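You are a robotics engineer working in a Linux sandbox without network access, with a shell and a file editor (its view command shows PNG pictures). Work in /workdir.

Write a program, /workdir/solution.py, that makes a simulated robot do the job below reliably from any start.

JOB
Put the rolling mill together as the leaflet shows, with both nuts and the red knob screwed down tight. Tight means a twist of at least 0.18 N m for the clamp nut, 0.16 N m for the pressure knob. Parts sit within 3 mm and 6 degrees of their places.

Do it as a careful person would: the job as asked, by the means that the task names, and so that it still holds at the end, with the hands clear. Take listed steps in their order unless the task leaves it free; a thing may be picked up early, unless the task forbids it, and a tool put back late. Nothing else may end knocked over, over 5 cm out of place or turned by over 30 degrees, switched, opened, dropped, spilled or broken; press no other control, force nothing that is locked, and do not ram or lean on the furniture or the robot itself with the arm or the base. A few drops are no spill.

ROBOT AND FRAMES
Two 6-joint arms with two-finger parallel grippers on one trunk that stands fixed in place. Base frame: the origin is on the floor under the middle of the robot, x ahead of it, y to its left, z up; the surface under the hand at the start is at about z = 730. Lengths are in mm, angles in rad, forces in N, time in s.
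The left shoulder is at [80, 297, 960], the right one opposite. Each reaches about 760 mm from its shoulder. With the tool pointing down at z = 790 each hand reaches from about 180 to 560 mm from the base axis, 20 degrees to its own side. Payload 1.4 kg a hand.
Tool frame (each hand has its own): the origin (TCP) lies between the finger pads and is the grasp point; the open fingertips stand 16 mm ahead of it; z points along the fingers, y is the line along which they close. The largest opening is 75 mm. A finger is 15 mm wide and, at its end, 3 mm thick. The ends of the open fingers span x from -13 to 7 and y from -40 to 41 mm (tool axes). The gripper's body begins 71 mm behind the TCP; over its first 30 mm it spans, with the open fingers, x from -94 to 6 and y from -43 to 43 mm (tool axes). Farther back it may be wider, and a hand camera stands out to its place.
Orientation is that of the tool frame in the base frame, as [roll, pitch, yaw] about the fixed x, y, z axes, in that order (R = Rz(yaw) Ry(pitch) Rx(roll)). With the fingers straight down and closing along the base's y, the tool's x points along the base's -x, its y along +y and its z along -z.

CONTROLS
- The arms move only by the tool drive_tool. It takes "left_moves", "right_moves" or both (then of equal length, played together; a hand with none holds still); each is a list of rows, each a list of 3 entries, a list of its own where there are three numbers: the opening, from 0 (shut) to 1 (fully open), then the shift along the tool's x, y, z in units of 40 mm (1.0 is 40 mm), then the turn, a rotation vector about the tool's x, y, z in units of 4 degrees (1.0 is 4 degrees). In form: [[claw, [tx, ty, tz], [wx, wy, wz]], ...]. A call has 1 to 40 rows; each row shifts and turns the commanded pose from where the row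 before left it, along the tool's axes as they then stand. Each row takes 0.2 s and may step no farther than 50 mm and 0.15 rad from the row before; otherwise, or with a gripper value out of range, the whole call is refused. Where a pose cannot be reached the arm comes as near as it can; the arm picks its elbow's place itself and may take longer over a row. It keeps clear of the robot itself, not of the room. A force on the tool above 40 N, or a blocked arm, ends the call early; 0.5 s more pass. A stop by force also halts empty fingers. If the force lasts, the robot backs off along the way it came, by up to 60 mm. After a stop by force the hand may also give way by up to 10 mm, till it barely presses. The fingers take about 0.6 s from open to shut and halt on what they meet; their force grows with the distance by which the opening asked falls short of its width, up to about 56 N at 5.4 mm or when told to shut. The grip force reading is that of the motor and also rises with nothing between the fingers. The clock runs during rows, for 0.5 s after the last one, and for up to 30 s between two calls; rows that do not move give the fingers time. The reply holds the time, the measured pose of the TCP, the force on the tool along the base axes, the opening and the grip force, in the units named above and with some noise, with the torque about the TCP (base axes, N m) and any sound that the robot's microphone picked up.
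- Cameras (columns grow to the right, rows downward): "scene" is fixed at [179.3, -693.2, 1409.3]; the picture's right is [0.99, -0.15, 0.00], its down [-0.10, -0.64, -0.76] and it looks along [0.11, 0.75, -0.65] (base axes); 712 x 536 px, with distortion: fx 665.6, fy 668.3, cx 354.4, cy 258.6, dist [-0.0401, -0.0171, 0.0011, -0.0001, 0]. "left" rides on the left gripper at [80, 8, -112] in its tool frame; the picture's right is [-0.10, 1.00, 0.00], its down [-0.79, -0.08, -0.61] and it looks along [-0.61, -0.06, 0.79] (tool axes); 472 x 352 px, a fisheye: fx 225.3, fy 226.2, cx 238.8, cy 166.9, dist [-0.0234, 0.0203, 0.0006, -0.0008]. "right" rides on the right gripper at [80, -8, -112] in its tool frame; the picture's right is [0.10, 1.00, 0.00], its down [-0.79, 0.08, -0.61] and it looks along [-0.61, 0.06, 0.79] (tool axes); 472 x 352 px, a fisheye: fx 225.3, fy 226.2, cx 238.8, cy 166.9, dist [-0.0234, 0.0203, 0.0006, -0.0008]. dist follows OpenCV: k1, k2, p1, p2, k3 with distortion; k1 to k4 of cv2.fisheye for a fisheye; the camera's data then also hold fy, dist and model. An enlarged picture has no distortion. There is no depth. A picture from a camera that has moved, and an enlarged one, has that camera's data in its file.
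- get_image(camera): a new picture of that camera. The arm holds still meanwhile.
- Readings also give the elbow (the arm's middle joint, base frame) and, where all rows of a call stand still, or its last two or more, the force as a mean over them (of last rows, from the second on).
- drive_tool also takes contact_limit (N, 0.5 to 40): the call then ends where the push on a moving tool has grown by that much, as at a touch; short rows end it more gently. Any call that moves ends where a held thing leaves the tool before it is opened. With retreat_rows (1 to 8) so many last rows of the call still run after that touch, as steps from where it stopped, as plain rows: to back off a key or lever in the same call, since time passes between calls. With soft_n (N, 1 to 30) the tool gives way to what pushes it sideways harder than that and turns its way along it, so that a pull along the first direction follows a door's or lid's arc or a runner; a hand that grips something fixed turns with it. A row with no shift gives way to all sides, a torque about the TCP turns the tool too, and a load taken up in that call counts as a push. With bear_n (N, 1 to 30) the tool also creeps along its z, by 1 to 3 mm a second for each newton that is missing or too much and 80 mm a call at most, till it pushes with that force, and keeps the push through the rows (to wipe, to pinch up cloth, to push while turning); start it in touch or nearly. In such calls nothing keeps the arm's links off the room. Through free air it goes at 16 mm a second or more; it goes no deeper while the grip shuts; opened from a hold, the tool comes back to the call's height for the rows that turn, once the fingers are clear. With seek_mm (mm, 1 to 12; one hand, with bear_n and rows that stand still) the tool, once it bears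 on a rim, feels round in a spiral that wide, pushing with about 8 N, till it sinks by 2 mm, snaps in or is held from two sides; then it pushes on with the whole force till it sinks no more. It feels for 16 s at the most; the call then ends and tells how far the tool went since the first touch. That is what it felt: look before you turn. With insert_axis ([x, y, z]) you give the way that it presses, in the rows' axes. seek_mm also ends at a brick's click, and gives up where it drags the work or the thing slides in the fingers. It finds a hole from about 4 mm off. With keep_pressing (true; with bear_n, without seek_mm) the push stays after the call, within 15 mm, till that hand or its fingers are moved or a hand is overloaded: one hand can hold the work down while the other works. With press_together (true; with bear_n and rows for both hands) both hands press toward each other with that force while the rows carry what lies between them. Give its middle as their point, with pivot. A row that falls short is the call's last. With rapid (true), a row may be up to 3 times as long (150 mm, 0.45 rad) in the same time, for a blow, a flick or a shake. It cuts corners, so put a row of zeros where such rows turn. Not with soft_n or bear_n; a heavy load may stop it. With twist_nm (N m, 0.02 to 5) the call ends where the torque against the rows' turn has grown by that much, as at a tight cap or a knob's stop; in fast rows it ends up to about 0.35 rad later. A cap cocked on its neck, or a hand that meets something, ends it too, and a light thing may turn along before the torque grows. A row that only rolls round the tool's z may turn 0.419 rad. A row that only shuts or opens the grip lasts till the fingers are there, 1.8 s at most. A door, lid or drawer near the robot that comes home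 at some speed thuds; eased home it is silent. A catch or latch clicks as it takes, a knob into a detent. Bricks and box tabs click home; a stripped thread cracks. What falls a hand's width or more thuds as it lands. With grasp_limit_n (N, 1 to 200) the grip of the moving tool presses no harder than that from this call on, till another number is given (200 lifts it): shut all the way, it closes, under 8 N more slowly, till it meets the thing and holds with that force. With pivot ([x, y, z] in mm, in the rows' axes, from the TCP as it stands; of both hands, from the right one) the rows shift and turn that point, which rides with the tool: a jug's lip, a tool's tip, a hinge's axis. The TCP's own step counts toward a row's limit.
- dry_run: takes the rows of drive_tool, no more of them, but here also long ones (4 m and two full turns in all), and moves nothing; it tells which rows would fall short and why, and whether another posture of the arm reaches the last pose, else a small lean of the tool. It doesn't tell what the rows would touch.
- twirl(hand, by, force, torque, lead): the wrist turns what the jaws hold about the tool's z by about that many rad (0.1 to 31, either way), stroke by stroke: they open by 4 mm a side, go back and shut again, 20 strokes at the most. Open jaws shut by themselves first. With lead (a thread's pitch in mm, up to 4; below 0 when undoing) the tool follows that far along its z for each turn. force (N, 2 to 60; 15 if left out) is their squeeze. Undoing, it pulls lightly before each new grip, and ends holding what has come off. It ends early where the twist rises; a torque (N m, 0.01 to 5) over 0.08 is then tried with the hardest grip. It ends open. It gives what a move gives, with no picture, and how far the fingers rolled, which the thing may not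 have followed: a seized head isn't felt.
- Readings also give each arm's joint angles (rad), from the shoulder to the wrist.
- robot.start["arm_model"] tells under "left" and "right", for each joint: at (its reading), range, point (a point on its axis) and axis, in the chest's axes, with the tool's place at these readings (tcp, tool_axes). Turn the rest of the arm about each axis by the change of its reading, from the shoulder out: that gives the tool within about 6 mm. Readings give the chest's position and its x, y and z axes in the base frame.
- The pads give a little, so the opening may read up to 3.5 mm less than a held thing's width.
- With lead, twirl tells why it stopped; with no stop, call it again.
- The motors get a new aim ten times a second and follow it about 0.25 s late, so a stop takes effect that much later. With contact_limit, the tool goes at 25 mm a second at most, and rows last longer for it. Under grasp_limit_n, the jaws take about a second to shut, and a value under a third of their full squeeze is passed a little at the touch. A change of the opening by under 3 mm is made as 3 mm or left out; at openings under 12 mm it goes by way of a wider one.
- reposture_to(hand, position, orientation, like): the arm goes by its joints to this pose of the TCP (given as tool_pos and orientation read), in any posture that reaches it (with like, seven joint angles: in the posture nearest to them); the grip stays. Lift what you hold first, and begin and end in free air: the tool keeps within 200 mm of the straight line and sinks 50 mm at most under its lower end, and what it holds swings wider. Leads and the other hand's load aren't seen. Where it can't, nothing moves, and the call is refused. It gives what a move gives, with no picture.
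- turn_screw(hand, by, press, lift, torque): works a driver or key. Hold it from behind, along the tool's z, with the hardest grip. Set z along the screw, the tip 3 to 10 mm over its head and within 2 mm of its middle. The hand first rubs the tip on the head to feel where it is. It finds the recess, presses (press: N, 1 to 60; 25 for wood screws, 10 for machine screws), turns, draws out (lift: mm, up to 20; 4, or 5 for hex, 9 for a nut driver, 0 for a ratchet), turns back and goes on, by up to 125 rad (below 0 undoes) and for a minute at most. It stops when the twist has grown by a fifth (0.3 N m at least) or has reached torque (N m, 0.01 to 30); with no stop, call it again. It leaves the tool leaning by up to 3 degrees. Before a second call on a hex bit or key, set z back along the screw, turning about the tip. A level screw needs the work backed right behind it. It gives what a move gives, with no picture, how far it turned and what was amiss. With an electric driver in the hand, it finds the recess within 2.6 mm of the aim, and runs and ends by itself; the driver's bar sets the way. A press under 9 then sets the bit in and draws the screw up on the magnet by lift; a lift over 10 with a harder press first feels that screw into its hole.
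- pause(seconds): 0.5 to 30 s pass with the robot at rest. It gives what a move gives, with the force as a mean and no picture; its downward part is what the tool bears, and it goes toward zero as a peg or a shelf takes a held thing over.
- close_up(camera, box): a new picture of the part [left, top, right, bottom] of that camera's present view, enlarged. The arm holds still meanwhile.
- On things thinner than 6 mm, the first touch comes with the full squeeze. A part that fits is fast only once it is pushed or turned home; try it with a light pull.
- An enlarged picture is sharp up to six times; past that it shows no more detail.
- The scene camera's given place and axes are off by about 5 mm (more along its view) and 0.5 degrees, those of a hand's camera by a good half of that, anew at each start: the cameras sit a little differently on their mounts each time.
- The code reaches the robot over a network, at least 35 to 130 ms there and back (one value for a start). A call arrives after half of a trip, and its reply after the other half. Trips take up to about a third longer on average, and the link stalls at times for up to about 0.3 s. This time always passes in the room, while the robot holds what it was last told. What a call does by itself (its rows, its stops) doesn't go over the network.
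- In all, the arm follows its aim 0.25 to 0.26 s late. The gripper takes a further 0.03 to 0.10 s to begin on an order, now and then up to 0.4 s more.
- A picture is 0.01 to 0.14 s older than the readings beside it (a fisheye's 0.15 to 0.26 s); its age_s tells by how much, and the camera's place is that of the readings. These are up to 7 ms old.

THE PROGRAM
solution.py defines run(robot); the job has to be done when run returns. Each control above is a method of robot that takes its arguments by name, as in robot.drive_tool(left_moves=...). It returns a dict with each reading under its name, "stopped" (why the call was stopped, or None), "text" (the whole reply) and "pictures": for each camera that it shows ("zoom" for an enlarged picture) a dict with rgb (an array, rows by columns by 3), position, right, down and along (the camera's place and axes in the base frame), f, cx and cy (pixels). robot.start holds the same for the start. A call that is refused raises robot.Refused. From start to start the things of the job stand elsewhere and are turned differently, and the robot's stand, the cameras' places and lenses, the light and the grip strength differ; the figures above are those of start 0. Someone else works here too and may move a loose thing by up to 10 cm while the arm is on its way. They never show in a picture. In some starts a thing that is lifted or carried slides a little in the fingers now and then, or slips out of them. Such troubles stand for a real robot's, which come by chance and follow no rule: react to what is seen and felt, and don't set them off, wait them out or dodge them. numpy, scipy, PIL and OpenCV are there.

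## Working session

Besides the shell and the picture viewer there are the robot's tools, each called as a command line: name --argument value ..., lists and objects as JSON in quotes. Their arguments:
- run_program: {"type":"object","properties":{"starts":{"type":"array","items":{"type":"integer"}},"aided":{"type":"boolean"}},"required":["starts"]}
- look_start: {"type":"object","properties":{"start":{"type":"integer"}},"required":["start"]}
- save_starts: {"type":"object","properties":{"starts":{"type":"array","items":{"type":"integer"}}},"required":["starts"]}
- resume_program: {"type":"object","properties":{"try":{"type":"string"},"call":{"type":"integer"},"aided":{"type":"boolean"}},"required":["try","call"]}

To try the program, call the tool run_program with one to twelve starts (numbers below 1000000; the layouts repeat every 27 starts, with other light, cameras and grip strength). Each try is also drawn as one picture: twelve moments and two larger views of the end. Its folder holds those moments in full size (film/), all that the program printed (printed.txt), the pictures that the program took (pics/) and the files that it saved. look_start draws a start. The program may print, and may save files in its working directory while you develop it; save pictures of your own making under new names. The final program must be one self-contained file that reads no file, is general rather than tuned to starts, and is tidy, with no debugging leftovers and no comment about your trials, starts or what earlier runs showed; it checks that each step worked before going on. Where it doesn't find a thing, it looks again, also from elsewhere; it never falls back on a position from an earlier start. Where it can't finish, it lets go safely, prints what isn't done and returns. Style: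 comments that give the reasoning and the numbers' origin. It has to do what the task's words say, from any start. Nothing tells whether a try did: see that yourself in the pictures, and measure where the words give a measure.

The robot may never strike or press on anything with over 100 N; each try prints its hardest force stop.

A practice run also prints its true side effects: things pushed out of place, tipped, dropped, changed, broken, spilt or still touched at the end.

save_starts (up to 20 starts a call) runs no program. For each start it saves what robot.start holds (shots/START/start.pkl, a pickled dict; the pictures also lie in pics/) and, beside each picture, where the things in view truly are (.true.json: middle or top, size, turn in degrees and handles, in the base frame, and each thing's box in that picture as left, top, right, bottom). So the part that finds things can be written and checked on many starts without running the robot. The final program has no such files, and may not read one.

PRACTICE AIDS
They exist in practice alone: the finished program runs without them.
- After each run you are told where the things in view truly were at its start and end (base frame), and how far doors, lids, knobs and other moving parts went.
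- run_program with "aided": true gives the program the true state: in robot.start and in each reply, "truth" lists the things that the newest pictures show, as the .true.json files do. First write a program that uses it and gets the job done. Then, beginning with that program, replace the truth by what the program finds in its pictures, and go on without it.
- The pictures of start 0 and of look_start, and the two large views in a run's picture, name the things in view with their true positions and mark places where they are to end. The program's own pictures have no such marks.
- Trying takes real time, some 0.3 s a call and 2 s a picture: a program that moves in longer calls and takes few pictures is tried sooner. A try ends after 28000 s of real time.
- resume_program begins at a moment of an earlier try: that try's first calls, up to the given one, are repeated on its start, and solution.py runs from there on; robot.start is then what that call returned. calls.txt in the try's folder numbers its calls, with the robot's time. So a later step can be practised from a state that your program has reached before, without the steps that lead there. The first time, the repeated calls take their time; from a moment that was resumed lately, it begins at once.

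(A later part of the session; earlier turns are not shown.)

```bash
cd /workdir && cat src/d_robot.py src/e_room.py
```

```text
# ----------------------------------------------------------------------------------------------
# The arms.  Joints are [yaw, shoulder, elbow, wrist pitch, wrist swing, roll]; lengths and limits
# are those of robot.start["arm_model"].
# ----------------------------------------------------------------------------------------------

LIMITS = np.array([[-2.0, -1.536, 0.35, -1.536, -1.536, -2.059], [2.0, 2.059, 3.054, 1.536, 1.536, 2.059]])
UPPER_ARM, FOREARM, FOREARM_BEND, WRIST_LINK = 264.0, math.hypot(245, 60), math.atan2(60, 245), 74.1
WRIST_TO_TCP = np.array([44, 0, 166.3])
DOWN = np.diag([-1.0, 1.0, -1.0])
FULL_OPENING = 75.0
# How far each moving joint trails its command (rad), measured by driving it to and fro.
FRICTION = np.array([7.5, 21.5, 16.5, 11.5, 11, 12]) * 1e-3
# The middle of that band lies this far from the command when the hand is empty.
EMPTY_SAG = np.array([0, -1.5, -3.5, 0, 0, 0]) * 1e-3
# Newton metres that bend each joint by a radian: they give the sag under a load.
SPRING = np.array([80, 80, 80, 10, 10, 10])


def turns_about(axis, angle):
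    R = np.zeros(np.shape(angle) + (3, 3))
    i, j = (axis + 1) % 3, (axis + 2) % 3
    R[..., axis, axis] = 1
    R[..., i, i] = R[..., j, j] = np.cos(angle)
    R[..., j, i], R[..., i, j] = np.sin(angle), -np.sin(angle)
    return R


def forward(q, side):
    """Tool poses for joint angles (one set or many), and the elbow, wrist pitch axis and wrist."""
    yaw, shoulder, elbow, pitch, sway, roll = np.moveaxis(np.asarray(q), -1, 0)
    fore, tilt = shoulder + elbow - FOREARM_BEND, shoulder + elbow + pitch - np.pi
    out = np.cumsum([20 + UPPER_ARM * np.sin(shoulder), FOREARM * np.sin(fore), -WRIST_LINK * np.sin(tilt)], 0)
    up = np.cumsum([960 + UPPER_ARM * np.cos(shoulder), FOREARM * np.cos(fore), -WRIST_LINK * np.cos(tilt)], 0)
    places = np.stack([60 + out * np.cos(yaw), 300 * side + out * np.sin(yaw), up], -1)
    T = np.zeros(np.shape(yaw) + (4, 4))
    T[..., :3, :3] = turns_about(2, yaw) @ turns_about(1, tilt) @ turns_about(0, sway) @ turns_about(2, roll) @ DOWN
    T[..., :3, 3], T[..., 3, 3] = places[2] + T[..., :3, :3] @ WRIST_TO_TCP, 1
    return T, places


def backward(T, side):
    """Joint angles, elbow up, for tool poses (one or many); where the arm is too short, the elbow is past its limit."""
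    wrist = T[..., :3, 3] - T[..., :3, :3] @ WRIST_TO_TCP - [60, 300 * side, 960]
    yaw = np.arctan2(wrist[..., 1], wrist[..., 0])
    M = turns_about(2, -yaw) @ T[..., :3, :3] @ DOWN
    tilt = np.arctan2(M[..., 0, 2], M[..., 2, 2])
    out = np.hypot(wrist[..., 0], wrist[..., 1]) - 20 + WRIST_LINK * np.sin(tilt)
    up = wrist[..., 2] + WRIST_LINK * np.cos(tilt)
    bend = np.arccos(np.clip((out ** 2 + up ** 2 - UPPER_ARM ** 2 - FOREARM ** 2) / (2 * UPPER_ARM * FOREARM), -1, 1))
    shoulder = np.arctan2(out, up) - np.arctan2(FOREARM * np.sin(bend), UPPER_ARM + FOREARM * np.cos(bend))
    pitch = (tilt - shoulder - bend - FOREARM_BEND) % (2 * np.pi) - np.pi
    return np.stack([yaw, shoulder, bend + FOREARM_BEND, pitch, -np.arcsin(np.clip(M[..., 1, 2], -1, 1)),
                     np.arctan2(M[..., 1, 0], M[..., 1, 1])], -1)


def joint_room(q):
    """Least distance (rad) of any joint from its limits."""
    return np.minimum(q - LIMITS[0], LIMITS[1] - q).min(-1)


# ----------------------------------------------------------------------------------------------
# The gripper, in its tool frame, measured from close-up pictures.  A finger is a wedge; each row
# below is a cut through it: z, least x, most x, inner face and back (from the middle of the pad).
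# ----------------------------------------------------------------------------------------------

FINGER_CUTS = np.array([(16, -3, 4.9, -0.3, 2.3), (14.7, -5.3, 6.5, -0.2, 2.8), (-5, -23.2, 6.5, 0.7, 5.8),
                        (-18, -34.5, 6.5, 1.3, 9.4), (-30, -44.7, 6.5, 1.8, 14.7), (-45, -62.7, 6.5, 2.5, 21),
                        (-55, -94, 6.5, 3, 24.2), (-63, -94, 6.5, 3.3, 24.2)])
GRIPPER_BODY = Shape([box(-94, 6, -43, 43, -101, -71), box(-90, 8, -38, 38, -71, -62)], step=50)


def finger_pieces(side, opening=0.0):
    cuts = [box(x0, x1, side * (y0 + opening / 2), side * (y1 + opening / 2), z, z) for z, x0, x1, y0, y1 in FINGER_CUTS]
    return [np.vstack(cuts[:3])] + [np.vstack(cuts[k:k + 2]) for k in range(2, len(cuts) - 1)]


def finger_cut(z):
    return [np.interp(z, FINGER_CUTS[::-1, 0], FINGER_CUTS[::-1, k]) for k in range(1, 5)]


def gripper_skin():
    """Balls (x, y, z, radius, side of the finger they move with) that cover the gripper and its camera."""
    balls = []
    for z in np.r_[16, 14.7, 11:-20:-4, -24:-63:-6.5]:
        x0, x1, y0, y1 = finger_cut(z)
        across = np.linspace(x0, x1, 2 + int((x1 - x0) / (4 if z > -20 else 7)))
        rim = [(x, y) for x in across for y in (y0, y1)] + [(x, (y0 + y1) / 2) for x in (x0, x1) if y1 - y0 > 8]
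        balls += [(x, s * y, z, 0, s) for x, y in rim for s in BOTH]
    balls += [(x, y, -66, 6, 0) for x in np.linspace(-87, 2, 9) for y in np.linspace(-36, 36, 7)]
    balls += [(x, y, -87, 14, 0) for x in np.linspace(-82, -6, 5) for y in (-31, -10, 10, 31)]
    balls += [(-44, 0, z, 33, 0) for z in (-115, -135, -155)]
    balls += [(x, 0, -122, 10, 0) for x in np.arange(-5, 70, 12)] + [(84, y, -118, 22, 0) for y in (-7, 7)]
    return np.array(balls, float)


FINGERS = {side: Shape(finger_pieces(side), step=50) for side in BOTH}
SKIN = gripper_skin()


def gripper_balls(opening):
    return SKIN[:, :3] + np.outer(SKIN[:, 4], Y * opening / 2), SKIN[:, 3]


class Setback(Exception):
    """Something did not go as planned; the step is thought over and tried again."""


class Arm:
    """One arm with its camera.  Poses are in the mill's frame, joint angles are as the motors read them."""

    def __init__(self, robot, name):
        self.robot, self.name, self.side = robot, name, 1 if name == 'left' else -1
        self.note(robot.start)
        self.aim, self.aim_known = self.reading, True       # rows build on the commanded pose
        self.lens = robot.start['pictures'][name]
        self.given_mount = inv(self.reading) @ camera_pose(self.lens)
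        self.base, self.offsets, self.mount = np.eye(4), np.zeros(6), self.given_mount
        self.asked_opening, self.sag = FULL_OPENING, EMPTY_SAG
        self.held, self.way_out, self.partner = None, [], None

    def note(self, reply):
        roll, pitch, yaw = reply[self.name + '_orientation']
        self.reading = pose(rot(Z * yaw) @ rot(Y * pitch) @ rot(X * roll), reply[self.name + '_tool_pos'])
        self.q = backward(self.reading, self.side)
        self.opening, self.reply = reply[self.name + '_width'], reply

    def tool(self, q=None):
        return self.base @ forward((self.q if q is None else q) + self.offsets, self.side)[0]

    def reach(self, T):
        return backward(inv(self.base) @ T, self.side) - self.offsets

    def link_balls(self, q):
        """Centres and radii of balls that cover the upper arm, the forearm and the wrist."""
        elbow, pitch, wrist = forward(q + self.offsets, self.side)[1]
        shoulder = np.array([60, 300 * self.side, 960])
        back = unit((wrist - shoulder) * [1, 1, 0])
        back -= (back @ (pitch - wrist)) * (pitch - wrist) / WRIST_LINK ** 2
        centres = np.vstack([np.linspace(shoulder, elbow, 5)[1:], np.linspace(elbow, pitch, 7)[1:],
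                             wrist + np.outer([0, 45], unit(back))])
        return apply(self.base, centres), np.array([50, 50, 50, 65, 60, 50, 45, 45, 45, 48, 40, 38])

    def own_clearance(self, q, centres, radii):
        """Gap between balls on the hand and the 65 mm round the arm's foot and upper arm that the robot keeps them out of."""
        shoulder = np.array([60, 300 * self.side, 960])
        spine = [*np.linspace(shoulder - 100 * Z, shoulder, 4), *np.linspace(shoulder, forward(q, self.side)[1][0], 8)]
        return (cdist(centres, apply(self.base, np.array(spine))).min(1) - radii).min() - 65

    # -- moving

    def drive(self, commands, **options):
        """Sends joint commands, one for each 0.2 s.  The robot rounds rows to two decimals; so does this."""
        rows = []
        for goal in forward(np.array(commands), self.side)[0]:
            distance, angle = gap(self.aim, goal)
            for left in range(max(1, math.ceil(distance / 48), math.ceil(angle / 8.2)), 0, -1):
                step = inv(self.aim) @ between(self.aim, goal, 1 / left)
                shift, turn = np.round(step[:3, 3] / 40, 2), np.round(np.degrees(rotvec(step[:3, :3])) / 4, 2)
                self.aim = self.aim @ pose(rot(np.radians(4 * turn)), 40 * shift)
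                rows.append([self.asked_opening / FULL_OPENING, shift.tolist(), turn.tolist()])
        for first in range(0, len(rows), 40):
            self.note(self.robot.drive_tool(**{self.name + '_moves': rows[first:first + 40]}, **options))
            if self.reply['stopped'] or 'out of reach' in self.reply['text']:
                # A call that is cut short leaves both arms' commands near their readings, but not just on them.
                for arm in (self.partner, self):
                    arm.note(self.reply)
                    arm.aim, arm.aim_known = arm.reading, False
                raise Setback(f'the {self.name} arm was stopped: {self.reply["stopped"] or "out of reach"}')

    def regain_aim(self):
        """In free air: a move to a pose given outright makes the commanded pose known again."""
        if not self.aim_known:
            self.partner.drive([self.partner.q])            # so it is no matter whether its command is reset as well
            T = forward(np.clip(self.q + self.lead(self.q), LIMITS[0] + 0.02, LIMITS[1] - 0.02), self.side)[0]
            angles = [math.atan2(T[2, 1], T[2, 2]), -math.asin(T[2, 0]), math.atan2(T[1, 0], T[0, 0])]
            self.note(self.robot.reposture_to(hand=self.name, position=T[:3, 3].tolist(), orientation=angles,
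                                              like=self.reply[self.name + '_joint angles']))
            self.aim, self.aim_known = T, True

    def follow(self, path, rest=3, **options):
        """Runs along joint angles; each joint's command leads by what its friction holds it back.

        The wrist takes about a second to catch up, so some rows of rest follow before anything is looked at."""
        path = np.vstack([self.q, path])
        k = np.arange(1, len(path))
        trend = path[np.minimum(k + 1, len(path) - 1)] - path[np.maximum(k - 3, 0)]
        commands = path[1:] + [self.lead(q) for q in path[1:]] + FRICTION * np.clip(trend / 0.004, -1, 1)
        self.drive(np.clip([*commands, *[commands[-1]] * rest], LIMITS[0] + 0.005, LIMITS[1] - 0.005), **options)

    def twist(self, path, torque):
        """Runs along joint angles with a turning thing in the hand; True if that stopped it with this torque."""
        try:
            self.follow(path, 0, twist_nm=torque)
        except Setback as stop:
            if 'torque grew' not in str(stop):
                raise
        return bool(self.reply['stopped'])

    def line(self, goal, step=8.0, partly=False):
        """Joint angles along the straight way to a tool pose, step mm (or step / 3 degrees) apart."""
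        start = self.tool()
        distance, angle = gap(start, goal)
        n = max(2, math.ceil(max(distance, 3 * angle) / step))
        path = np.vstack([self.q, self.reach(np.array([between(start, goal, k / n) for k in range(1, n + 1)]))])
        possible = np.cumprod((joint_room(path[1:]) > -0.02) & (abs(np.diff(path, axis=0)).max(1) < 0.5)).sum()
        if possible < n and not partly:
            raise Setback(f'the {self.name} arm cannot follow a straight line there')
        return path[1:possible + 1] if possible else path[:1]

    def glide(self, goal, step=8.0, rest=3):
        self.follow(self.line(goal, step), rest)

    def settle(self, goal, swings=6, size=1.8):
        """Comes to rest within about 1 mm of a pose, where plain moves stick up to 10 mm off.

        The joints swing about the goal with fading strokes, so friction cannot hold them to one side.
        What error stays is sag, and is allowed for from then on."""
        q = self.shake(goal, swings, size)
        note('SAG', self.name, self.held and self.held.kind.name, (q * 1000).round().tolist(), ((self.lead(q) + q - self.q) * 1000).round(1).tolist())
        self.sag = np.clip(self.sag + (0.7 if joint_distance(q, self.q) > 5 else 0.3) * (q - self.q), -0.03, 0.03)

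    def shake(self, goal, swings=5, size=1.8):
        q, n = self.line(goal)[-1], 4 * swings
        wave = np.r_[0, np.linspace(size, 0.7, n) * np.sin(np.arange(1, n + 1) * np.pi / 2), 0]
        # Neighbouring joints swing against each other, which keeps the tool's own swing small.
        self.drive(q + self.lead(q) + np.outer(wave, FRICTION * [1, 1, -1, -1, -1, 1]))
        return q

    def jaws(self, opening, rows=4, **options):
        """Sets the opening (mm) with the arm at rest and its springs slack."""
        self.asked_opening = float(np.clip(opening, 0, FULL_OPENING))
        self.sag = EMPTY_SAG
        self.drive([self.q + self.sag] * rows, **options)

    def lead(self, q):
        """How far the command must lead the joints against their sag and the weight of what is held."""
        if self.held is None:
            return self.sag
        height = (self.tool(q + np.vstack([np.zeros(6), 1e-4 * np.eye(6)])) @ self.held.grip)[:, 2, 3]
        return self.sag + (height[1:] - height[0]) / 1e-4 * 9.81e-6 * self.held.kind.grams / SPRING

    # -- seeing

    def camera(self, q=None):
        return self.tool(q) @ self.mount

    def blockers(self, T=None):
        T = self.tool() if T is None else T
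        return [(GRIPPER_BODY, T)] + [(FINGERS[s], T @ pose(p=Y * s * self.opening / 2)) for s in BOTH]

    def fisheye(self, points, q=None):
        """Where points fall in the camera's plain picture (its small distortion does not matter here)."""
        x = apply(inv(self.camera(q)), points)
        sideways = norm(x[:, :2], axis=1, keepdims=True) + 1e-9
        return self.lens['f'] * np.arctan2(sideways, x[:, 2:]) * x[:, :2] / sideways + [self.lens['cx'], self.lens['cy']]

    def look(self, points, widest=300):
        """An enlarged picture that just holds the points."""
        pixels = self.fisheye(np.asarray(points))
        size = np.array(self.lens['rgb'].shape[1::-1])
        low, high = np.clip(pixels.min(0), 0, size - 1), np.clip(pixels.max(0), 0, size - 1)
        half = np.clip((high - low) / 2, 30, widest / 2)
        middle = np.clip((low + high) / 2, half, size - 1 - half)
        corners = np.r_[middle - half, middle + half].round().astype(int).tolist()
        picture = self.robot.close_up(camera=self.name, box=corners)['pictures']['zoom']
        view = View(picture)
        view.q, view.opening = backward(view.T @ inv(self.given_mount), self.side), self.opening
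        self.q = view.q
        self.place_view(view)
        return view

    def place_view(self, view):
        """Gives a view the pose that the present calibration says it was taken from."""
        T = self.tool(view.q)
        view.T = T @ self.mount
        view.blockers = [(GRIPPER_BODY, T)] + [(FINGERS[s], T @ pose(p=Y * s * view.opening / 2)) for s in BOTH]


# ----------------------------------------------------------------------------------------------
# What is in the way, and ways round it.
# ----------------------------------------------------------------------------------------------

TABLE_Z = -9.0                                    # the mat is 9 mm thick


def mat_shape():
    """The mat that the frame is fixed on, with its label and the wooden nests that the parts came in."""
    pieces = [box(-158, 154.8, -351.3, 325, TABLE_Z, 0), box(108.7, 137.3, -311.3, -282.7, 0, 13)]
    pieces += [box(x + s * 12.1, x + s * 15.9, 198, 249.6, 0, 8) for x in (-43.3, -111.2) for s in BOTH]
    for x, y, a, b, height, thick in ((112.7, 213, 29.1, 11.2, 7, 5.5), (112.4, 137.9, 13.7, 13.7, 15.5, 7.5),
                                      (48.8, -172, 20.5, 12.7, 4.3, 4.6), (48.8, -232, 20.5, 12.7, 4.3, 4.6),
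                                      (51, -302, 32.9, 20.7, 5, 5.3)):
        pieces += walls(x - a, x + a, y - b, y + b, 0, height, thick)
    label = np.array([[-155, 243, 0], [-141, 243, 0], [-141, 315, 0], [-155, 315, 0]], float)
    return Shape(pieces, [(label, Z), circle(6, (123, -297, 13), Z)], step=4)


MAT = mat_shape()
TABLE = Shape([box(-205, 600, -540, 590, -60, TABLE_Z)], step=500)
WALL = Shape([box(-900, 900, 585, 700, -800, 900)], step=900)
BENCH = Shape([box(-80, 162, -442, 442, 798, 862), box(-80, 0, -40, 40, 862, 2000)], step=900)
# An A3 card that leans back at 60 degrees; the origin is in the middle of its foot.
LEAFLET = Shape([prism([(0, 0), (148.5, 257), (151, 255.5), (3, 0)], -210, 210)], step=6)
# Millimetres that the hand travels, at most, for one radian of each joint.
LEVERS = np.array([520, 520, 420, 260, 200, 110])


class Obstacles:
    def __init__(self, things, balls=None):
        self.things = [(shape, inv(T)) for shape, T in things]
        corners = [apply(T, shape.hull) for shape, T in things]
        self.low, self.high = np.array([c.min(0) for c in corners]), np.array([c.max(0) for c in corners])
        self.balls = balls

    def clearance(self, centres, radii=0.0, cap=30.0):
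        """Least gap (mm, up to cap) between a set of balls and the obstacles."""
        radii = np.broadcast_to(radii, len(centres))
        low, high = (centres - radii[:, None]).min(0), (centres + radii[:, None]).max(0)
        apart = np.maximum(self.low - high, low - self.high).max(1)
        for k in np.argsort(apart):
            if apart[k] >= cap:
                break
            shape, back = self.things[k]
            local = apply(back, centres)
            near = np.maximum(shape.low - local, local - shape.high).max(1) - radii < cap
            if near.any():
                cap = min(cap, float((shape.distance(local[near]) - radii[near]).min()))
        if self.balls is not None:
            others, sizes = self.balls
            near = np.maximum(others - high, low - others).max(1) - sizes < cap
            if near.any():
                cap = min(cap, (cdist(centres, others[near]) - radii[:, None] - sizes[near]).min())
        return cap

    def arm_clearance(self, arm, q, opening, load=None, cap=30.0):
        """Least gap for the whole arm at joint angles q; load is points that ride in the tool frame."""
        T = arm.tool(q)
        centres, radii = gripper_balls(opening)
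        cap = self.clearance(apply(T, centres), radii, cap)
        if q[2] > 1.9:                              # only a folded elbow brings the hand near the shoulder
            cap = min(cap, arm.own_clearance(q, apply(T, centres), radii))
        if load is not None:
            cap = self.clearance(apply(T, load), cap=cap)
        return self.clearance(*arm.link_balls(q), cap)


def joint_distance(a, b):
    return norm((np.asarray(a) - b) * LEVERS, axis=-1)


def runway(arm, q, clearance, margin=24.0):
    """Joint angles along a straight run that leads from a cramped pose out into the open."""
    T, room = arm.tool(q), clearance(q)
    best = (room, [q])
    for way in (Z, -T[:3, 2], unit(1.01 * Z - T[:3, 2]), *(unit(Z + side) for side in (X, -X, Y, -Y))):
        path = [q]
        while best[0] < margin and len(path) < 16:
            path = path + [arm.reach(shifted(T, 8 * len(path) * way))]
            now = clearance(path[-1]) if joint_room(path[-1]) > 0.02 else -np.inf
            if now < min(room - 1, 8):
                break
            if now > best[0] + 1:
                best = (now, path)
    return best[1]


def find_way(start, goal, clearance, margin=24.0):
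    """Corners of a free way through joint space: straight if that will do, else by two random trees."""
    ends = [(q, clearance(q) - 1.5) for q in (start, goal)]

    def free(a, b):
        length, done = joint_distance(a, b) + 1e-9, 0.0
        while done < length:
            q = a + (b - a) * done / length
            # The margin shrinks near the ends, which may be close to things.
            spare = clearance(q) - min(margin, *(room + 0.15 * joint_distance(q, end) for end, room in ends))
            if spare < 0:
                return False
            done += 10 + 0.7 * spare
        return True

    if free(start, goal):
        return [start, goal]
    rng = np.random.default_rng(0)
    trees = [[[start]], [[goal]]]
    for turn in range(600):
        margin = min(margin, 38 - turn / 20)        # better a narrow way than none
        grown, other = trees[turn % 2], trees[1 - turn % 2]
        # Mostly draw near the direct way, and leaning toward a raised hand.
        spread = min(1.0, 0.25 + turn / 150)
        target = start + (goal - start) * rng.random() + spread * rng.normal([0, -0.5, 0, 0, 0, 0], 0.6)
        target = np.clip(target, LIMITS[0] + 0.05, LIMITS[1] - 0.05)
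        branch = min(grown, key=lambda b: joint_distance(b[-1], target))
        tip = branch[-1] + (target - branch[-1]) * min(1, rng.uniform(50, 200) / joint_distance(branch[-1], target))
        if free(branch[-1], tip):
            grown.append(branch + [tip])
            meet = min(other, key=lambda b: joint_distance(b[-1], tip))
            if free(tip, meet[-1]):
                way = (grown[-1] + meet[::-1])[::-1 if turn % 2 else 1]
                short = [0]
                while short[-1] < len(way) - 1:
                    i = short[-1]
                    short.append(next(j for j in range(len(way) - 1, i, -1) if j == i + 1 or free(way[i], way[j])))
                return [way[i] for i in short]
    raise Setback('no free way was found')


def paced(way, speed):
    """Joint angles along a way, at most speed mm a row, easing in and out of every corner."""
    path = []
    for a, b in zip(way, way[1:]):
        n = math.ceil(joint_distance(a, b) / speed) + 2
        pace = np.minimum(1, 0.4 * np.minimum(np.arange(n) + 1, n - np.arange(n)))
        path += list(a + np.outer(np.cumsum(pace) / pace.sum(), b - a))
```

```bash
cd /workdir && cat src/f_plan.py src/g_shop.py | head -c 29000
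```

```text
# ----------------------------------------------------------------------------------------------
# Choosing how to take a part: one grip has to work both where the part lies and where it goes.
# Where none does, the part is set down on the way, turned over or within the other arm's reach.
# ----------------------------------------------------------------------------------------------

# The corners of fingers, body and camera: whichever way the hand is held, one of them is the lowest.
GRIPPER_CORNERS = np.vstack([FINGERS[-1].hull, FINGERS[1].hull, GRIPPER_BODY.hull, box(62, 106, -29, 29, -140, -96)])
LIFT = np.array([8 * Z, 45 * Z])


@functools.cache
def grips_of(kind):
    """Tool poses in the part's frame that hold it well, with the width between the pads and a cost."""
    shape, found, done = kind.shape, [], []
    step = 2 if shape.radius < 30 else 3 if shape.radius < 56 else 4
    ups = np.unique(np.round([rest[2, :3] @ twin[:3, :3] for rest in kind.rests for twin in kind.twins], 3), axis=0)
    for direction, width in kind.spans:
        axes = swing(Y, direction)
        plane = square_grid(shape.radius + 10, 1.5) @ axes[:, ::2].T
        borne = [(shape.distance(plane + s * (width / 2 - 0.15) * direction) < 0)
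                 & (shape.distance(plane + s * (width / 2 + 0.5) * direction) > 0) for s in BOTH]
        touch = plane[borne[0] & borne[1]]
        touch = touch[np.random.default_rng(0).permutation(len(touch))[:400]]
        places = square_grid(shape.radius + 15, step)
        for R in (axes @ rot_y(angle) @ flip for angle in range(0, 360, 15) for flip in (np.eye(3), HALF_TURN)):
            if any(abs(kind.twins[:, :3, :3] @ R - other).max((1, 2)).min() < 0.01 for other in done):
                continue
            done.append(R)
            points, skin = (touch @ R)[:, ::2], shape.skin @ R
            near = places[cdist(places, points).min(1) < 15]
            x, z = np.moveaxis(points - near[:, None], -1, 0)
            on_pad = (z < 14) & (z > -10) & (x < 5.5) & (x > finger_cut(z)[0] + 1)
            count = on_pad.sum(1, keepdims=True) + 1e-9
            middle = on_pad @ points / count
            spread = np.sqrt(np.maximum(on_pad @ points ** 2 / count - middle ** 2, 0).sum(1)) + 1e-9
            depth = 16 - (middle - near)[:, 1]
            # Nothing wider than the grip may lie under the fingers, and nothing may reach the palm.
            x, z = np.moveaxis(skin[abs(skin[:, 1]) > width / 2 + 0.8][:, ::2] - near[:, None], -1, 0)
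            clear = ~((z < 18) & (x < 8.5) & (x > finger_cut(z)[0] - 2)).any(1) & (skin[:, 2].min() - near[:, 1] > -55)
            # A broad patch near the part's middle keeps it from swivelling, and one well inside the tips from popping out.
            cost = 4 / spread + norm(middle, axis=1) * math.sqrt(kind.grams) / 400 + 0.25 * np.maximum(8 - depth, 0)
            cost += abs(near[:, 0] - middle[:, 0] - 3) / 20
            cost[~clear | (count[:, 0] < 3) | (depth < 3.5) | (cost > 6)] = np.inf
            # Keep the best and then those farthest from the ones kept: cramped places need the odd ones.
            good, kept = np.flatnonzero(cost < min(4, cost.min() + 1.6)), []
            apart = np.full(len(good), 99.0)
            while len(kept) < 20 and (apart > 2.5).any():
                kept.append(good[(apart / (0.6 + cost[good] - cost.min())).argmax()])
                apart = np.minimum(apart, norm(near[good] - near[kept[-1]], axis=1))
            # For each way of lying, also the best that keeps the hand 1.5 mm off the ground.
            for up in ups[ups @ R[:, 2] < 0]:
                lowest = near @ (up @ R)[::2] + (GRIPPER_CORNERS @ (up @ R)).min() - abs(up @ R[:, 1]) * (width + 14) / 2
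                allowed = np.where(lowest > (shape.hull @ up).min() + 1.5, cost, np.inf)
                kept += [allowed.argmin()] * int(allowed.min() < np.inf)
            found += [(pose(R, R[:, ::2] @ near[k]), width, cost[k]) for k in sorted(set(kept))]
    return [np.array(column) for column in zip(*found)]


def lowest_point(tools, widths):
    return (tools[..., 2, :3] @ GRIPPER_CORNERS.T).min(-1) + tools[..., 2, 3] - abs(tools[..., 2, 1]) * widths / 2


def odd_grips(kind, T, arms, obstacles):
    """Grips a little askew of the listed ones, found by trial for a place where none of those gets at the part."""
    tools, widths, costs = grips_of(kind)
    tools, rng, found = kind.twins[:, None] @ tools, np.random.default_rng(0), []
    # Shifts (mm) and turns (rad) along the tool's axes that each spoil a grip about as much.
    leeway = np.array([2, 2, 1.2, 0.12, 0.15, 0.2])

    def trial(k, twin, grip, change):
        tool = tools[twin, grip] @ turned(pose(p=(change * leeway)[:3]), rot((change * leeway)[3:]), 8 * Z)
        room, cost = 6.0, costs[grip] + change @ change / 2
        for q in arms[k].reach(np.array([shifted(T @ tool, by) for by in (0 * Z, LIFT[-1])])):
            room = min(room, 100 * joint_room(q) - 5)
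            room = obstacles[k].arm_clearance(arms[k], q, min(widths[grip] + 14, FULL_OPENING), cap=room)
        return room + 2 * min(room, 3) - cost, (k, twin, grip), change, (tool, widths[grip], cost + 2)

    seeds = np.argwhere([(joint_room(arm.reach(T @ tools)) > 0) & (lowest_point(T @ tools, widths) > TABLE_Z - 20) for arm in arms])
    trials = [trial(*seed, np.zeros(6)) for seed in rng.permutation(seeds)[:600]]
    for survivors, changes in ((60, 15), (25, 40), (12, 60)):
        trials = sorted(trials, key=lambda t: -t[0])[:survivors]
        for i, _ in itertools.product(range(len(trials)), range(changes)):
            changed = trial(*trials[i][1], trials[i][2] + rng.normal(size=6) * rng.uniform(0.1, 0.7))
            trials[i] = max(trials[i], changed, key=lambda t: t[0])
        found += [t[3] for t in trials]
    return [np.array(column) for column in zip(*found)]


def square_grid(reach, step):
    line = np.arange(-(reach // step), reach // step + 1) * step
    return np.stack(np.meshgrid(line, line), -1).reshape(-1, 2)


def stations_on(corners, step):
    """Points along a broken line, the corners among them."""
    return np.vstack([corners[0]] + [np.linspace(a, b, 1 + math.ceil(norm(b - a) / step))[1:]
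                                     for a, b in zip(corners, corners[1:])])


class Stop:
    """A pose at which a part is taken or left, with the cost of every grip there for both arms.

    Costs start as what the joints alone say; check() adds what things in the way say."""

    def __init__(self, kind, T, arms, obstacles, grips, failures, way=LIFT, slides=(0,), seat=None, toll=0.0, goal=False):
        self.kind, self.T, self.arms, self.obstacles, self.grips = kind, T, arms, obstacles, grips
        self.seat, self.toll, self.goal, self.moves = seat, toll, goal, {}
        self.way, self.slides = (seat.way, range(0, seat.slide + 1, 6)) if seat else (way, slides)
        tools = T @ kind.twins[:, None] @ grips[0]
        floor = min(ground_level(T[:3, 3]), apply(T, kind.shape.hull)[:, 2].min()) - 1 - self.slides[-1]
        hopeful = (lowest_point(tools, grips[1]) > floor) & (tools[..., 2, 2] < 0.1)
        tools, self.cost = tools[hopeful], np.full((2,) + hopeful.shape, np.inf, np.float32)
        lifted = tools.copy()
        lifted[:, :3, 3] += self.way[-1]
        cost = 1.2 * (1 + tools[:, 2, 2])
        # A pose within some 20 mm and 0.4 rad of one that has failed is likely to fail as well.
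        for failed in failures:
            shift, turn = norm(tools[:, :3, 3] - failed[:3, 3], axis=1), norm(tools[:, :3, :3] - failed[:3, :3], axis=(1, 2))
            cost += 6 * np.exp(-(shift / 20) ** 2 - (turn / 0.4) ** 2 / 2)
        for k, arm in enumerate(arms):
            room = np.minimum(joint_room(arm.reach(tools)), joint_room(arm.reach(lifted)))
            self.cost[k][hopeful] = np.where(room > 0.07, cost + 0.12 / np.maximum(room, 0.07), np.inf)

    def clearance(self, k, tool, offsets, opening):
        arm, room = self.arms[k], 10.0
        for by in offsets:
            q = arm.reach(shifted(tool, by))
            room = self.obstacles[k].arm_clearance(arm, q, opening, cap=room) if joint_room(q) > 0.05 else -1
            if room < 2:
                break
        return room

    def check(self, k, twin, grip):
        tool, width = self.T @ self.kind.twins[twin] @ self.grips[0][grip], self.grips[1][grip]
        best = (np.inf, None)
        for slide in self.slides:
            end = slide * Z
            corners = [end] + [corner for corner in self.way if not slide or corner[2] > slide]
            carried = self.clearance(k, tool, stations_on(corners, 10), width)
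            if carried < 2:
                continue
            # Coming to a part takes more room than letting go of it.
            for spare in (16, 7) if self.seat else (22, 14, 9):
                opening = min(width + spare, FULL_OPENING)
                for back in (-50 * tool[:3, 2], unit(self.way[0]) * 50):
                    offsets = stations_on([end, end + back], 10)
                    room = self.clearance(k, tool, offsets, opening)
                    if room >= 2 and self.passes_part(tool, offsets - end, opening):
                        extra = 5 / carried + 5 / room - 1 + slide / 8 + (3 if self.seat else 12) / spare
                        best = min(best, (extra, Move(self, self.arms[k], tool, width, opening, back, slide)),
                                   key=lambda option: option[0])
                        break
            if best[0] < 1.5 + slide / 8:
                break
        self.cost[k, twin, grip] += best[0]
        self.moves[k, twin, grip] = best[1]

    def cramped(self):
        """Whether there are fewer than four grips to choose from."""
        keys = np.argwhere(np.isfinite(self.cost))
        for key in map(tuple, keys[np.argsort(self.cost[tuple(keys.T)])][:1000]):
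            if key not in self.moves:
                self.check(*key)
            if self.moves[key] and sum(map(bool, self.moves.values())) >= 4:
                return False
        return True

    def passes_part(self, tool, offsets, opening):
        centres, radii = gripper_balls(opening)
        centres = apply(inv(self.T), apply(tool, centres) + offsets[:, None])
        return (self.kind.shape.distance(centres.reshape(-1, 3)).reshape(centres.shape[:2]) - radii).min() > 0.5


# The tool's pose on the part, the opening for coming and going, the way back from there, and how far the part sinks.
Move = collections.namedtuple('Move', 'stop arm tool width opening back slide')


def swept_by(move):
    """Centres and radii of balls that cover the hand and the arm on their ways to and from a stop."""
    arm, end = move.arm, move.slide * Z
    centres, radii = gripper_balls(move.opening)
    tools = [shifted(move.tool, by) for by in stations_on([end + move.back, end, *move.stop.way], 10)]
    balls = [(apply(T, centres), radii) for T in tools] + [arm.link_balls(arm.reach(T)) for T in tools]
    return [np.concatenate(column) for column in zip(*balls)]


class InHand:
    """Stands for the first stop when the part is already held: only the last of the grips is open to it."""
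    toll, goal = 0.0, False

    def __init__(self, arm_number, grips):
        self.cost = np.full((2, 1, len(grips[1])), np.inf, np.float32)
        self.cost[arm_number, 0, -1] = 0
        self.moves = {(arm_number, 0, len(grips[1]) - 1): None}


def best_route(stops, grip_costs, most_legs):
    """Cheapest chain of carries from the first stop to a goal: its cost, and the two moves of each leg.

    Only the chain that looks cheapest is checked against obstacles; that repeats until it stays the cheapest."""
    table = np.array([stop.cost.min(1) for stop in stops])              # stop, arm, grip
    tolls, goals = np.array([stop.toll for stop in stops]), np.array([stop.goal for stop in stops])
    for _ in range(20000):
        ahead = np.where(goals, tolls, np.inf)
        tables = []
        for _ in range(most_legs):
            leaving = table + ahead[:, None, None].astype(np.float32)
            leaving[0] = np.inf
            tables.append((leaving.argmin(0), table + leaving.min(0) + grip_costs))
            ahead = np.where(goals, 0, tables[-1][1].min((1, 2))) + tolls
        if not np.isfinite(ahead[0]):
            return np.inf, []
        here, legs, unchecked = 0, [], []
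        for targets, totals in tables[::-1]:
            if not goals[here]:
                k, grip = np.unravel_index(totals[here].argmin(), totals[here].shape)
                ends = [(i, (k, stops[i].cost[k, :, grip].argmin(), grip)) for i in (here, targets[k, grip])]
                unchecked += [(i, key) for i, key in ends if key not in stops[i].moves]
                here = ends[1][0]
                legs.append([stops[i].moves.get(key) for i, key in ends])
        if not unchecked:
            return ahead[0], legs
        # The stops at both ends are the cramped ones; sifting them first saves most of the work.
        i, (k, _, grip) = min(unchecked, key=lambda u: 0 < u[0] < len(stops) - 1)
        while (key := (k, stops[i].cost[k, :, grip].argmin(), grip)) not in stops[i].moves and np.isfinite(stops[i].cost[key]):
            stops[i].check(*key)
        table[i, k, grip] = stops[i].cost[k, :, grip].min()
    return np.inf, []


# ----------------------------------------------------------------------------------------------
# The workplace: both arms, what is known to be where, and how to get a look at it.
# The world's origin is the mill frame's, so every sight of the frame also calibrates an arm.
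# ----------------------------------------------------------------------------------------------

OPEN_FINGERS = Shape(finger_pieces(1, FULL_OPENING) + finger_pieces(-1, FULL_OPENING))
# The middle of the band that a hand camera sees past its own fingers, in tool axes.
CLEAR_SIGHT = rot_y(-14) @ Z
# Hands travel above this, in case a part lies where none was seen.
LOW_THINGS = Shape([box(-205, 600, -540, 590, -60, 28)], step=500)


def calibrate(arm):
    """Joint offsets and base pose that best explain where the arm's camera saw the frame from."""
    q, seen = np.array([s[0] for s in arm.sightings]), [s[1] for s in arm.sightings]

    def base(x):
        return shifted(turned(arm.rough_base, rot(x[9:]), np.zeros(3)), x[6:9])

    def misfit(x):
        cameras = base(x) @ forward(q + x[:6], arm.side)[0] @ arm.mount
        # What the model leaves over is about 1 mm and 0.25 degrees.
        errors = np.array([offset(a, b) for a, b in zip(cameras, seen)]) / np.repeat([1.0, 0.0044], 3)
        return np.r_[errors.ravel(), x / [0.01, 0.02, 0.02, 0.04, 0.04, 0.05, 30, 30, 5, 0.008, 0.008, 0.08]]

    x = least_squares(misfit, arm.solution, loss='soft_l1', f_scale=2, x_scale='jac').x
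    arm.solution, arm.offsets, arm.base, arm.usual_base = x, x[:6], base(x), base(x)


def sight_frame(view, expected, doubt):
    """Match and pose of the frame, up to doubt mm off.  Its many parallel edges trap a fit, so that starts over often."""
    rng, best, steady = np.random.default_rng(0), (0.0, expected), 0
    for k in range(50):
        shove = rng.normal(size=6) * np.repeat([doubt / 3.5, doubt / 1200], 3) * min(k, 1)
        for T in slide_into_place(FRAME, nudged(best[1] if k % 3 else expected, shove), view, doubt, rolls=range(-6, 7, 2)):
            T = fit(FRAME, T, [view], stiffness(30, 8), (6, 5, 4, 3, 2, 1, 0.5))[0]
            match = edge_match(FRAME, T, view)[0]
            steady = 0 if match > best[0] + 0.02 else steady + (match > best[0] - 0.02)
            best = max(best, (match, T), key=lambda found: found[0])
        if best[0] > 0.5 and steady >= 2:
            break
    return best


def viewpoints(arm, target, distances, slant=20.0):
    """Joint angles from which the camera sees a point past the fingers, with the direction of each sight
    and a cost that favours the first distance, the given slant (degrees) and room in the joints."""
    sights = [rot_z(a) @ rot_y(t) for t in (8, 20, 32, 44, 56) for a in range(0, 360, 20)]
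    axes = np.array([S @ DOWN @ rot_z(r) @ swing(CLEAR_SIGHT, Z) for S in sights for r in range(0, 360, 20)])
    sight = axes @ CLEAR_SIGHT
    found = []
    for rank, distance in enumerate(distances):
        T = np.tile(np.eye(4), (len(axes), 1, 1))
        T[:, :3, :3], T[:, :3, 3] = axes, target - distance * sight - axes @ arm.mount[:3, 3]
        q = arm.reach(T)
        ok = joint_room(q) > 0.06
        cost = rank + abs(np.degrees(np.arccos(-sight[:, 2])) - slant) / 15 + 0.1 / np.maximum(joint_room(q), 0.06)
        found.append((q[ok], sight[ok], cost[ok]))
    return [np.concatenate(column) for column in zip(*found)]


class Part:
    """A part as it was last seen.  sure: from close by.  grip: its pose in the tool frame while it is held."""

    def __init__(self, kind, T, sure=False):
        self.kind, self.T, self.sure, self.grip, self.seat = kind, T, sure, None, None
        self.spin, self.lodged = np.eye(4), None

    def way_out(self):
        """Straight up, unless it got stuck on its way into a seat: then the rest of that way."""
        if self.lodged is None:
            return LIFT
        way = self.lodged.way + self.lodged.T[:3, 3] - self.T[:3, 3]
        return way[way @ unit(self.lodged.way[0]) > 3] if way[0] @ unit(self.lodged.way[0]) > 3 else LIFT

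    def refit(self, view, T, prior, reach, tries=()):
        """Its pose near T by a view, with match and edge length.  A round part's spin only matters for
        finding its teeth or lobes again, so it is kept apart from the pose that the hand goes by."""
        found, match, length = follow_up(view, self.kind.shape, T @ self.spin, prior, reach, [U @ self.spin for U in tries])
        note('fit', view, [(self.kind.shape, found)], match, length, offset(self.kind.nearest(found, T), T))
        T = self.kind.nearest(found, T)
        self.spin = inv(T) @ found
        return T, match, length


class Shop:
    def __init__(self, robot):
        self.robot = robot
        self.arms = left, right = Arm(robot, 'left'), Arm(robot, 'right')
        left.partner, right.partner = right, left
        self.parts, self.scenery, self.hunches = [], [], []

    def things(self, without=()):
        return self.scenery + [(p.kind.shape, p.T) for p in self.parts if p.grip is None and p not in without]

    def obstacles(self, arm, without=(), alone=False, extra=()):
        """All that the arm must keep off; alone leaves out the other arm, which can be moved away."""
        # Fingertips may come closer to the ground than to other things: its height is sure, and a touch is harmless.
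        things = [(shape, shifted(T, -2 * Z) if shape in (TABLE, MAT) else T) for shape, T in self.things(without)]
        things += [(BENCH, arm.base), *extra]
        if alone:
            return Obstacles(things)
        other = arm.partner
        centres, radii = other.link_balls(other.q)
        hand = apply(other.tool(), [(-44, 0, -70), (-10, 0, -10), (30, 0, -120), (84, 0, -118), (-44, 0, -130)])
        return Obstacles(things, (np.vstack([centres, hand]), np.r_[radii, 85, 52, 35, 32, 45]))

    def back_out(self, arm):
        """Leaves a cramped place by the way that was kept for that."""
        while arm.way_out:
            arm.follow(arm.line(arm.way_out.pop(0), 7, partly=True), 0 if arm.way_out else 3)

    def travel(self, arm, goal):
        """Moves an arm, and what it holds, to joint angles by a free way."""
        self.back_out(arm)
        arm.regain_aim()
        arm.base = arm.usual_base
        load = None if arm.held is None else apply(arm.held.grip, arm.held.kind.shape.skin)
        obstacles = self.obstacles(arm, extra=[(LOW_THINGS, HERE)])

        def clearance(q):
            return obstacles.arm_clearance(arm, q, arm.opening, load, cap=60)

        out, back = runway(arm, arm.q, clearance), runway(arm, goal, clearance)[::-1]
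        way = find_way(out[-1], back[0], clearance)
        arm.follow(np.vstack([*out[1:], paced(way, 45 if load is None else 32), *back[1:], goal]))

    def park(self, arm):
        """Folds an arm up over its own end of the bench."""
        home = np.array([0.25 * arm.side, -0.35, 1.35, 1.35, 0, 0])
        if joint_distance(arm.q, home) > 40:
            self.travel(arm, home)

    def go_see(self, arm, target, distances, slant=20.0, unlike=(), part=None):
        """Takes an arm to a good place for seeing a point; unlike lists sight directions to keep away from."""
        q, sight, cost = viewpoints(arm, target, distances, slant)
        cost += joint_distance(q, arm.q) / 500
        for direction in unlike:
            cost += 4 * np.exp(-np.arccos(np.clip(sight @ direction, -1, 1)) / 0.35)
        obstacles = self.obstacles(arm)
        blockers = [thing for thing in self.things([part]) if thing[0] not in (TABLE, MAT)] + [(BENCH, arm.base)]
        points = None if part is None else apply(part.T, part.kind.shape.skin[::len(part.kind.shape.skin) // 30])
        best = (np.inf, None)
        for k in np.argsort(cost)[:600]:
            if cost[k] >= best[0]:
                break
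            eye, hidden = arm.camera(q[k])[:3, 3], 0
            if points is not None:
                hidden = np.any([s.hides(apply(inv(T), eye), apply(inv(T), points)) for s, T in blockers], 0).mean()
            if cost[k] + 12 * hidden < best[0] and obstacles.arm_clearance(arm, q[k], arm.opening) >= 28:
                best = (cost[k] + 12 * hidden, k)
        if best[1] is None:
            raise Setback(f'the {arm.name} camera cannot get a sight there')
        self.travel(arm, q[best[1]])
        return sight[best[1]]

    # -- getting one's bearings

    def get_bearings(self):
        """Finds the frame, then each camera's place on its hand and each arm's true joint angles."""
        for arm in self.arms:
            arm.base = arm.usual_base = pose(p=[0, 0, -730 + TABLE_Z])
        # Until things have been seen, all the table is taken to be piled as high as the frame.
        self.scenery = [(Shape([box(170, 1000, -900, 900, -60, 150), box(590, 1000, -900, 900, 150, 260)], step=900), HERE)]
        for arm in self.arms[::-1]:
            self.park(arm)
        base = inv(self.find_frame()) @ self.arms[0].base
        unseen = Shape([box(-205, 260, -540, 590, TABLE_Z, 115), prism([(205, 0), (355, 265), (460, 0)], -290, 290)], step=900)
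        self.scenery = [(TABLE, HERE), (MAT, HERE), (WALL, HERE), (FRAME, HERE), (unseen, HERE)]
        for k, arm in enumerate(self.arms):
            for waiting in self.arms[k:]:
                waiting.base = waiting.usual_base = waiting.rough_base = base
            self.calibrate_arm(arm)
            self.park(arm)
            base = arm.base

    def find_frame(self):
        """The frame is the largest green thing; its edges tell it from the bridge plate and the leaflet."""
        for x, y in ((420, 60), (420, -160), (420, 280), (540, 60), (300, 60)):
            arm = self.arms[y < 0]
            target = np.array([x, y, 0.0])
            self.go_see(arm, target, (480, 420), slant=25)
            view = arm.look(target + box(-170, 170, -220, 220, 0, 0))
            _, _, stats, middles = cv2.connectedComponentsWithStats(grown(view.greens(), 1).astype(np.uint8))
            best = (0.5, None)
            for k in 1 + np.argsort(-stats[1:, cv2.CC_STAT_AREA])[:3]:
                centre = view.on_level(middles[k], 35)
                if stats[k, cv2.CC_STAT_AREA] < 3000 * view.scale(centre) ** 2:
                    continue
                tries = [fit(FRAME, T, [view], stiffness(20, 5), (5, 3, 2, 1))[0] for yaw in range(-40, 41, 4)
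                         for T in slide_into_place(FRAME, pose(rot_z(yaw), centre - [0, 0, 35]), view, 45)]
                rough = max(tries, key=lambda T: edge_match(FRAME, T, view)[0], default=pose(p=centre))
                best = max(best, sight_frame(view, rough, 60), key=lambda found: found[0])
                if best[1] is not None:
                    break
            self.park(arm)
            if best[1] is not None:
                R = best[1][:3, :3]
                return pose(swing(R[:, 2], Z) @ R, best[1][:3, 3] * [1, 1, 0])
        raise Setback('the frame of the mill was not found')

    def calibrate_arm(self, arm):
        """Looks at the frame in eight postures as unlike each other as can be, and at its own fingers."""
        q, _, cost = viewpoints(arm, np.array([0, -10, 55]), (330, 390, 280), slant=25)
        obstacles, used, fingers = self.obstacles(arm), [], []
        arm.sightings, arm.solution = [], np.zeros(12)
        while len(arm.sightings) < 8:
            if len(used) == 16:
                raise Setback(f'the {arm.name} camera cannot make out the frame')
            novelty = np.min([norm((q - u) * [2, 1, 1, 1, 1, 0.6], axis=1) for u in used], 0) if used else 0
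            # The readings may be 3 cm off at first, hence the wide berth.
            k = next(k for k in np.argsort(0.1 * cost - novelty) if obstacles.arm_clearance(arm, q[k], 75, cap=50) >= 50)
            used.append(q[k])
            self.travel(arm, q[k])
            if len(fingers) < 4:
                view = arm.look(apply(arm.tool(), box(-30, 10, -62, 62, -45, 22)))
                view.T, view.blockers = arm.given_mount, [(GRIPPER_BODY, HERE)]
                fingers.append(view)
                guess = slide_into_place(OPEN_FINGERS, HERE, view, 7)[0] if len(fingers) == 1 else guess
                guess = fit(OPEN_FINGERS, guess, fingers, stiffness(3, 0.3), (3, 2, 1, 0.5), expected=HERE, limit=800)[0]
                arm.mount = inv(guess) @ arm.given_mount
            doubt = max(25, 70 - 15 * len(arm.sightings))
            view = arm.look(FRAME.hull + np.sign(FRAME.hull - FRAME.middle) * doubt / 3)
            match, T = sight_frame(view, HERE, doubt)
            note('cal', view, [(FRAME, T)], match, offset(T, HERE))
            if match > 0.5:
                arm.sightings.append((view.q, inv(T) @ view.T))
                calibrate(arm)

    # -- finding parts

    def loose(self):
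        return [part for part in self.parts if part.seat is None and part.grip is None]

    def unseated_kinds(self):
        kinds = list(KIT)
        for part in self.parts:
            if part not in self.loose():
                kinds.remove(part.kind)
        return kinds

    def landmarks(self, parts):
        return [thing for thing in self.scenery if thing[0] is LEAFLET] + [(part.kind.shape, part.T) for part in parts]

    def survey(self, slant=20):
        """Looks over the whole table with both cameras, and notes what was seen but not made out as hunches."""
        views = []
        for arm, rows in zip(self.arms, ((425, 255, 85), (-425, -255, -85))):
            self.park(arm.partner)
            for k, y in enumerate(rows):
                for x in (-100, 30, 160)[::-1 if k % 2 else 1]:
                    with contextlib.suppress(Setback):
                        self.go_see(arm, np.array([x, y, 0.0]), (380, 430, 330), slant)
                        views.append(arm.look(lathe([(145, 10)], at=(x, y, 0))))
                        register(views[-1])
        if not self.landmarks([]):
            self.scenery = [(TABLE, HERE), (MAT, HERE), (WALL, HERE), (FRAME, HERE), (LEAFLET, find_leaflet(views))]
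        seated = [part for part in self.parts if part.seat]
        self.parts = seated + [Part(guess.kind, grounded(guess.kind.shape, guess.T))
                               for guess in search(views, self.unseated_kinds(), self.landmarks(seated))]
        for view in views:
            weigh_pixels(view, self.landmarks(self.parts))
        self.hunches = [(colour, place) for colour in ('red', 'yellow', 'green', 'grey') for place in likely_places(views, colour)]
        return views

    def inspect(self, spot, radius, suspect=None):
        """Looks closely at a spot from two sides, and replaces what was believed to lie there by what does."""
        arms = sorted(self.arms, key=lambda arm: norm(apply(inv(arm.base), spot)[:2] - [60, 300 * arm.side]))
        region, views = lathe([(radius, -8), (0.7 * radius, 0.7 * radius)], at=spot, sides=8), []
        others = [part for part in self.parts if part is not suspect and part.grip is None]
        for arm in arms:
            sights = []
            with contextlib.suppress(Setback):
                self.park(arm.partner)
                while len(views) < 2:
                    sights.append(self.go_see(arm, spot, np.array([170, 220, 270, 330]) + 1.2 * radius, 28, sights, suspect))
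                    views.append(arm.look(region))
                    register(views[-1])
            if len(views) == 2:
                break
        if not views:
            raise Setback('no camera can get a sight of the place')
        settled = [part for part in others if part.seat or norm(part.T[:3, 3] - spot) > radius]
        for view in views:
            view.blockers +
```

```bash
cd /workdir && cat src/f_plan.py src/g_shop.py | tail -c +29001
```

```text
= [(FRAME, HERE)] + self.landmarks([part for part in settled if part.seat])
        found = search(views, self.unseated_kinds(), self.landmarks(settled), lambda place: norm((place - spot)[:2]) < radius)
        found = [refine(guess, views) for guess in found if min(coverage(v, guess.kind.shape, guess.T) for v in views) > 0.6]
        # The smaller a part, the better its outline fits by chance: up to 0.6 for a nut, where a true one gets 0.75.
        found = winners([guess for guess in found if guess.match > 0.42 + 3.2 / guess.kind.shape.radius], self.unseated_kinds())
        found = [Part(guess.kind, grounded(guess.kind.shape, guess.T), sure=True) for guess in found]
        self.parts = [part for part in self.parts if part is not suspect and (
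            part not in self.loose() or all(overlap(part, new) < 0.45 for new in found))] + found
        self.hunches = [hunch for hunch in self.hunches if norm((hunch[1] - spot)[:2]) > 0.7 * radius]
        return views, found
```

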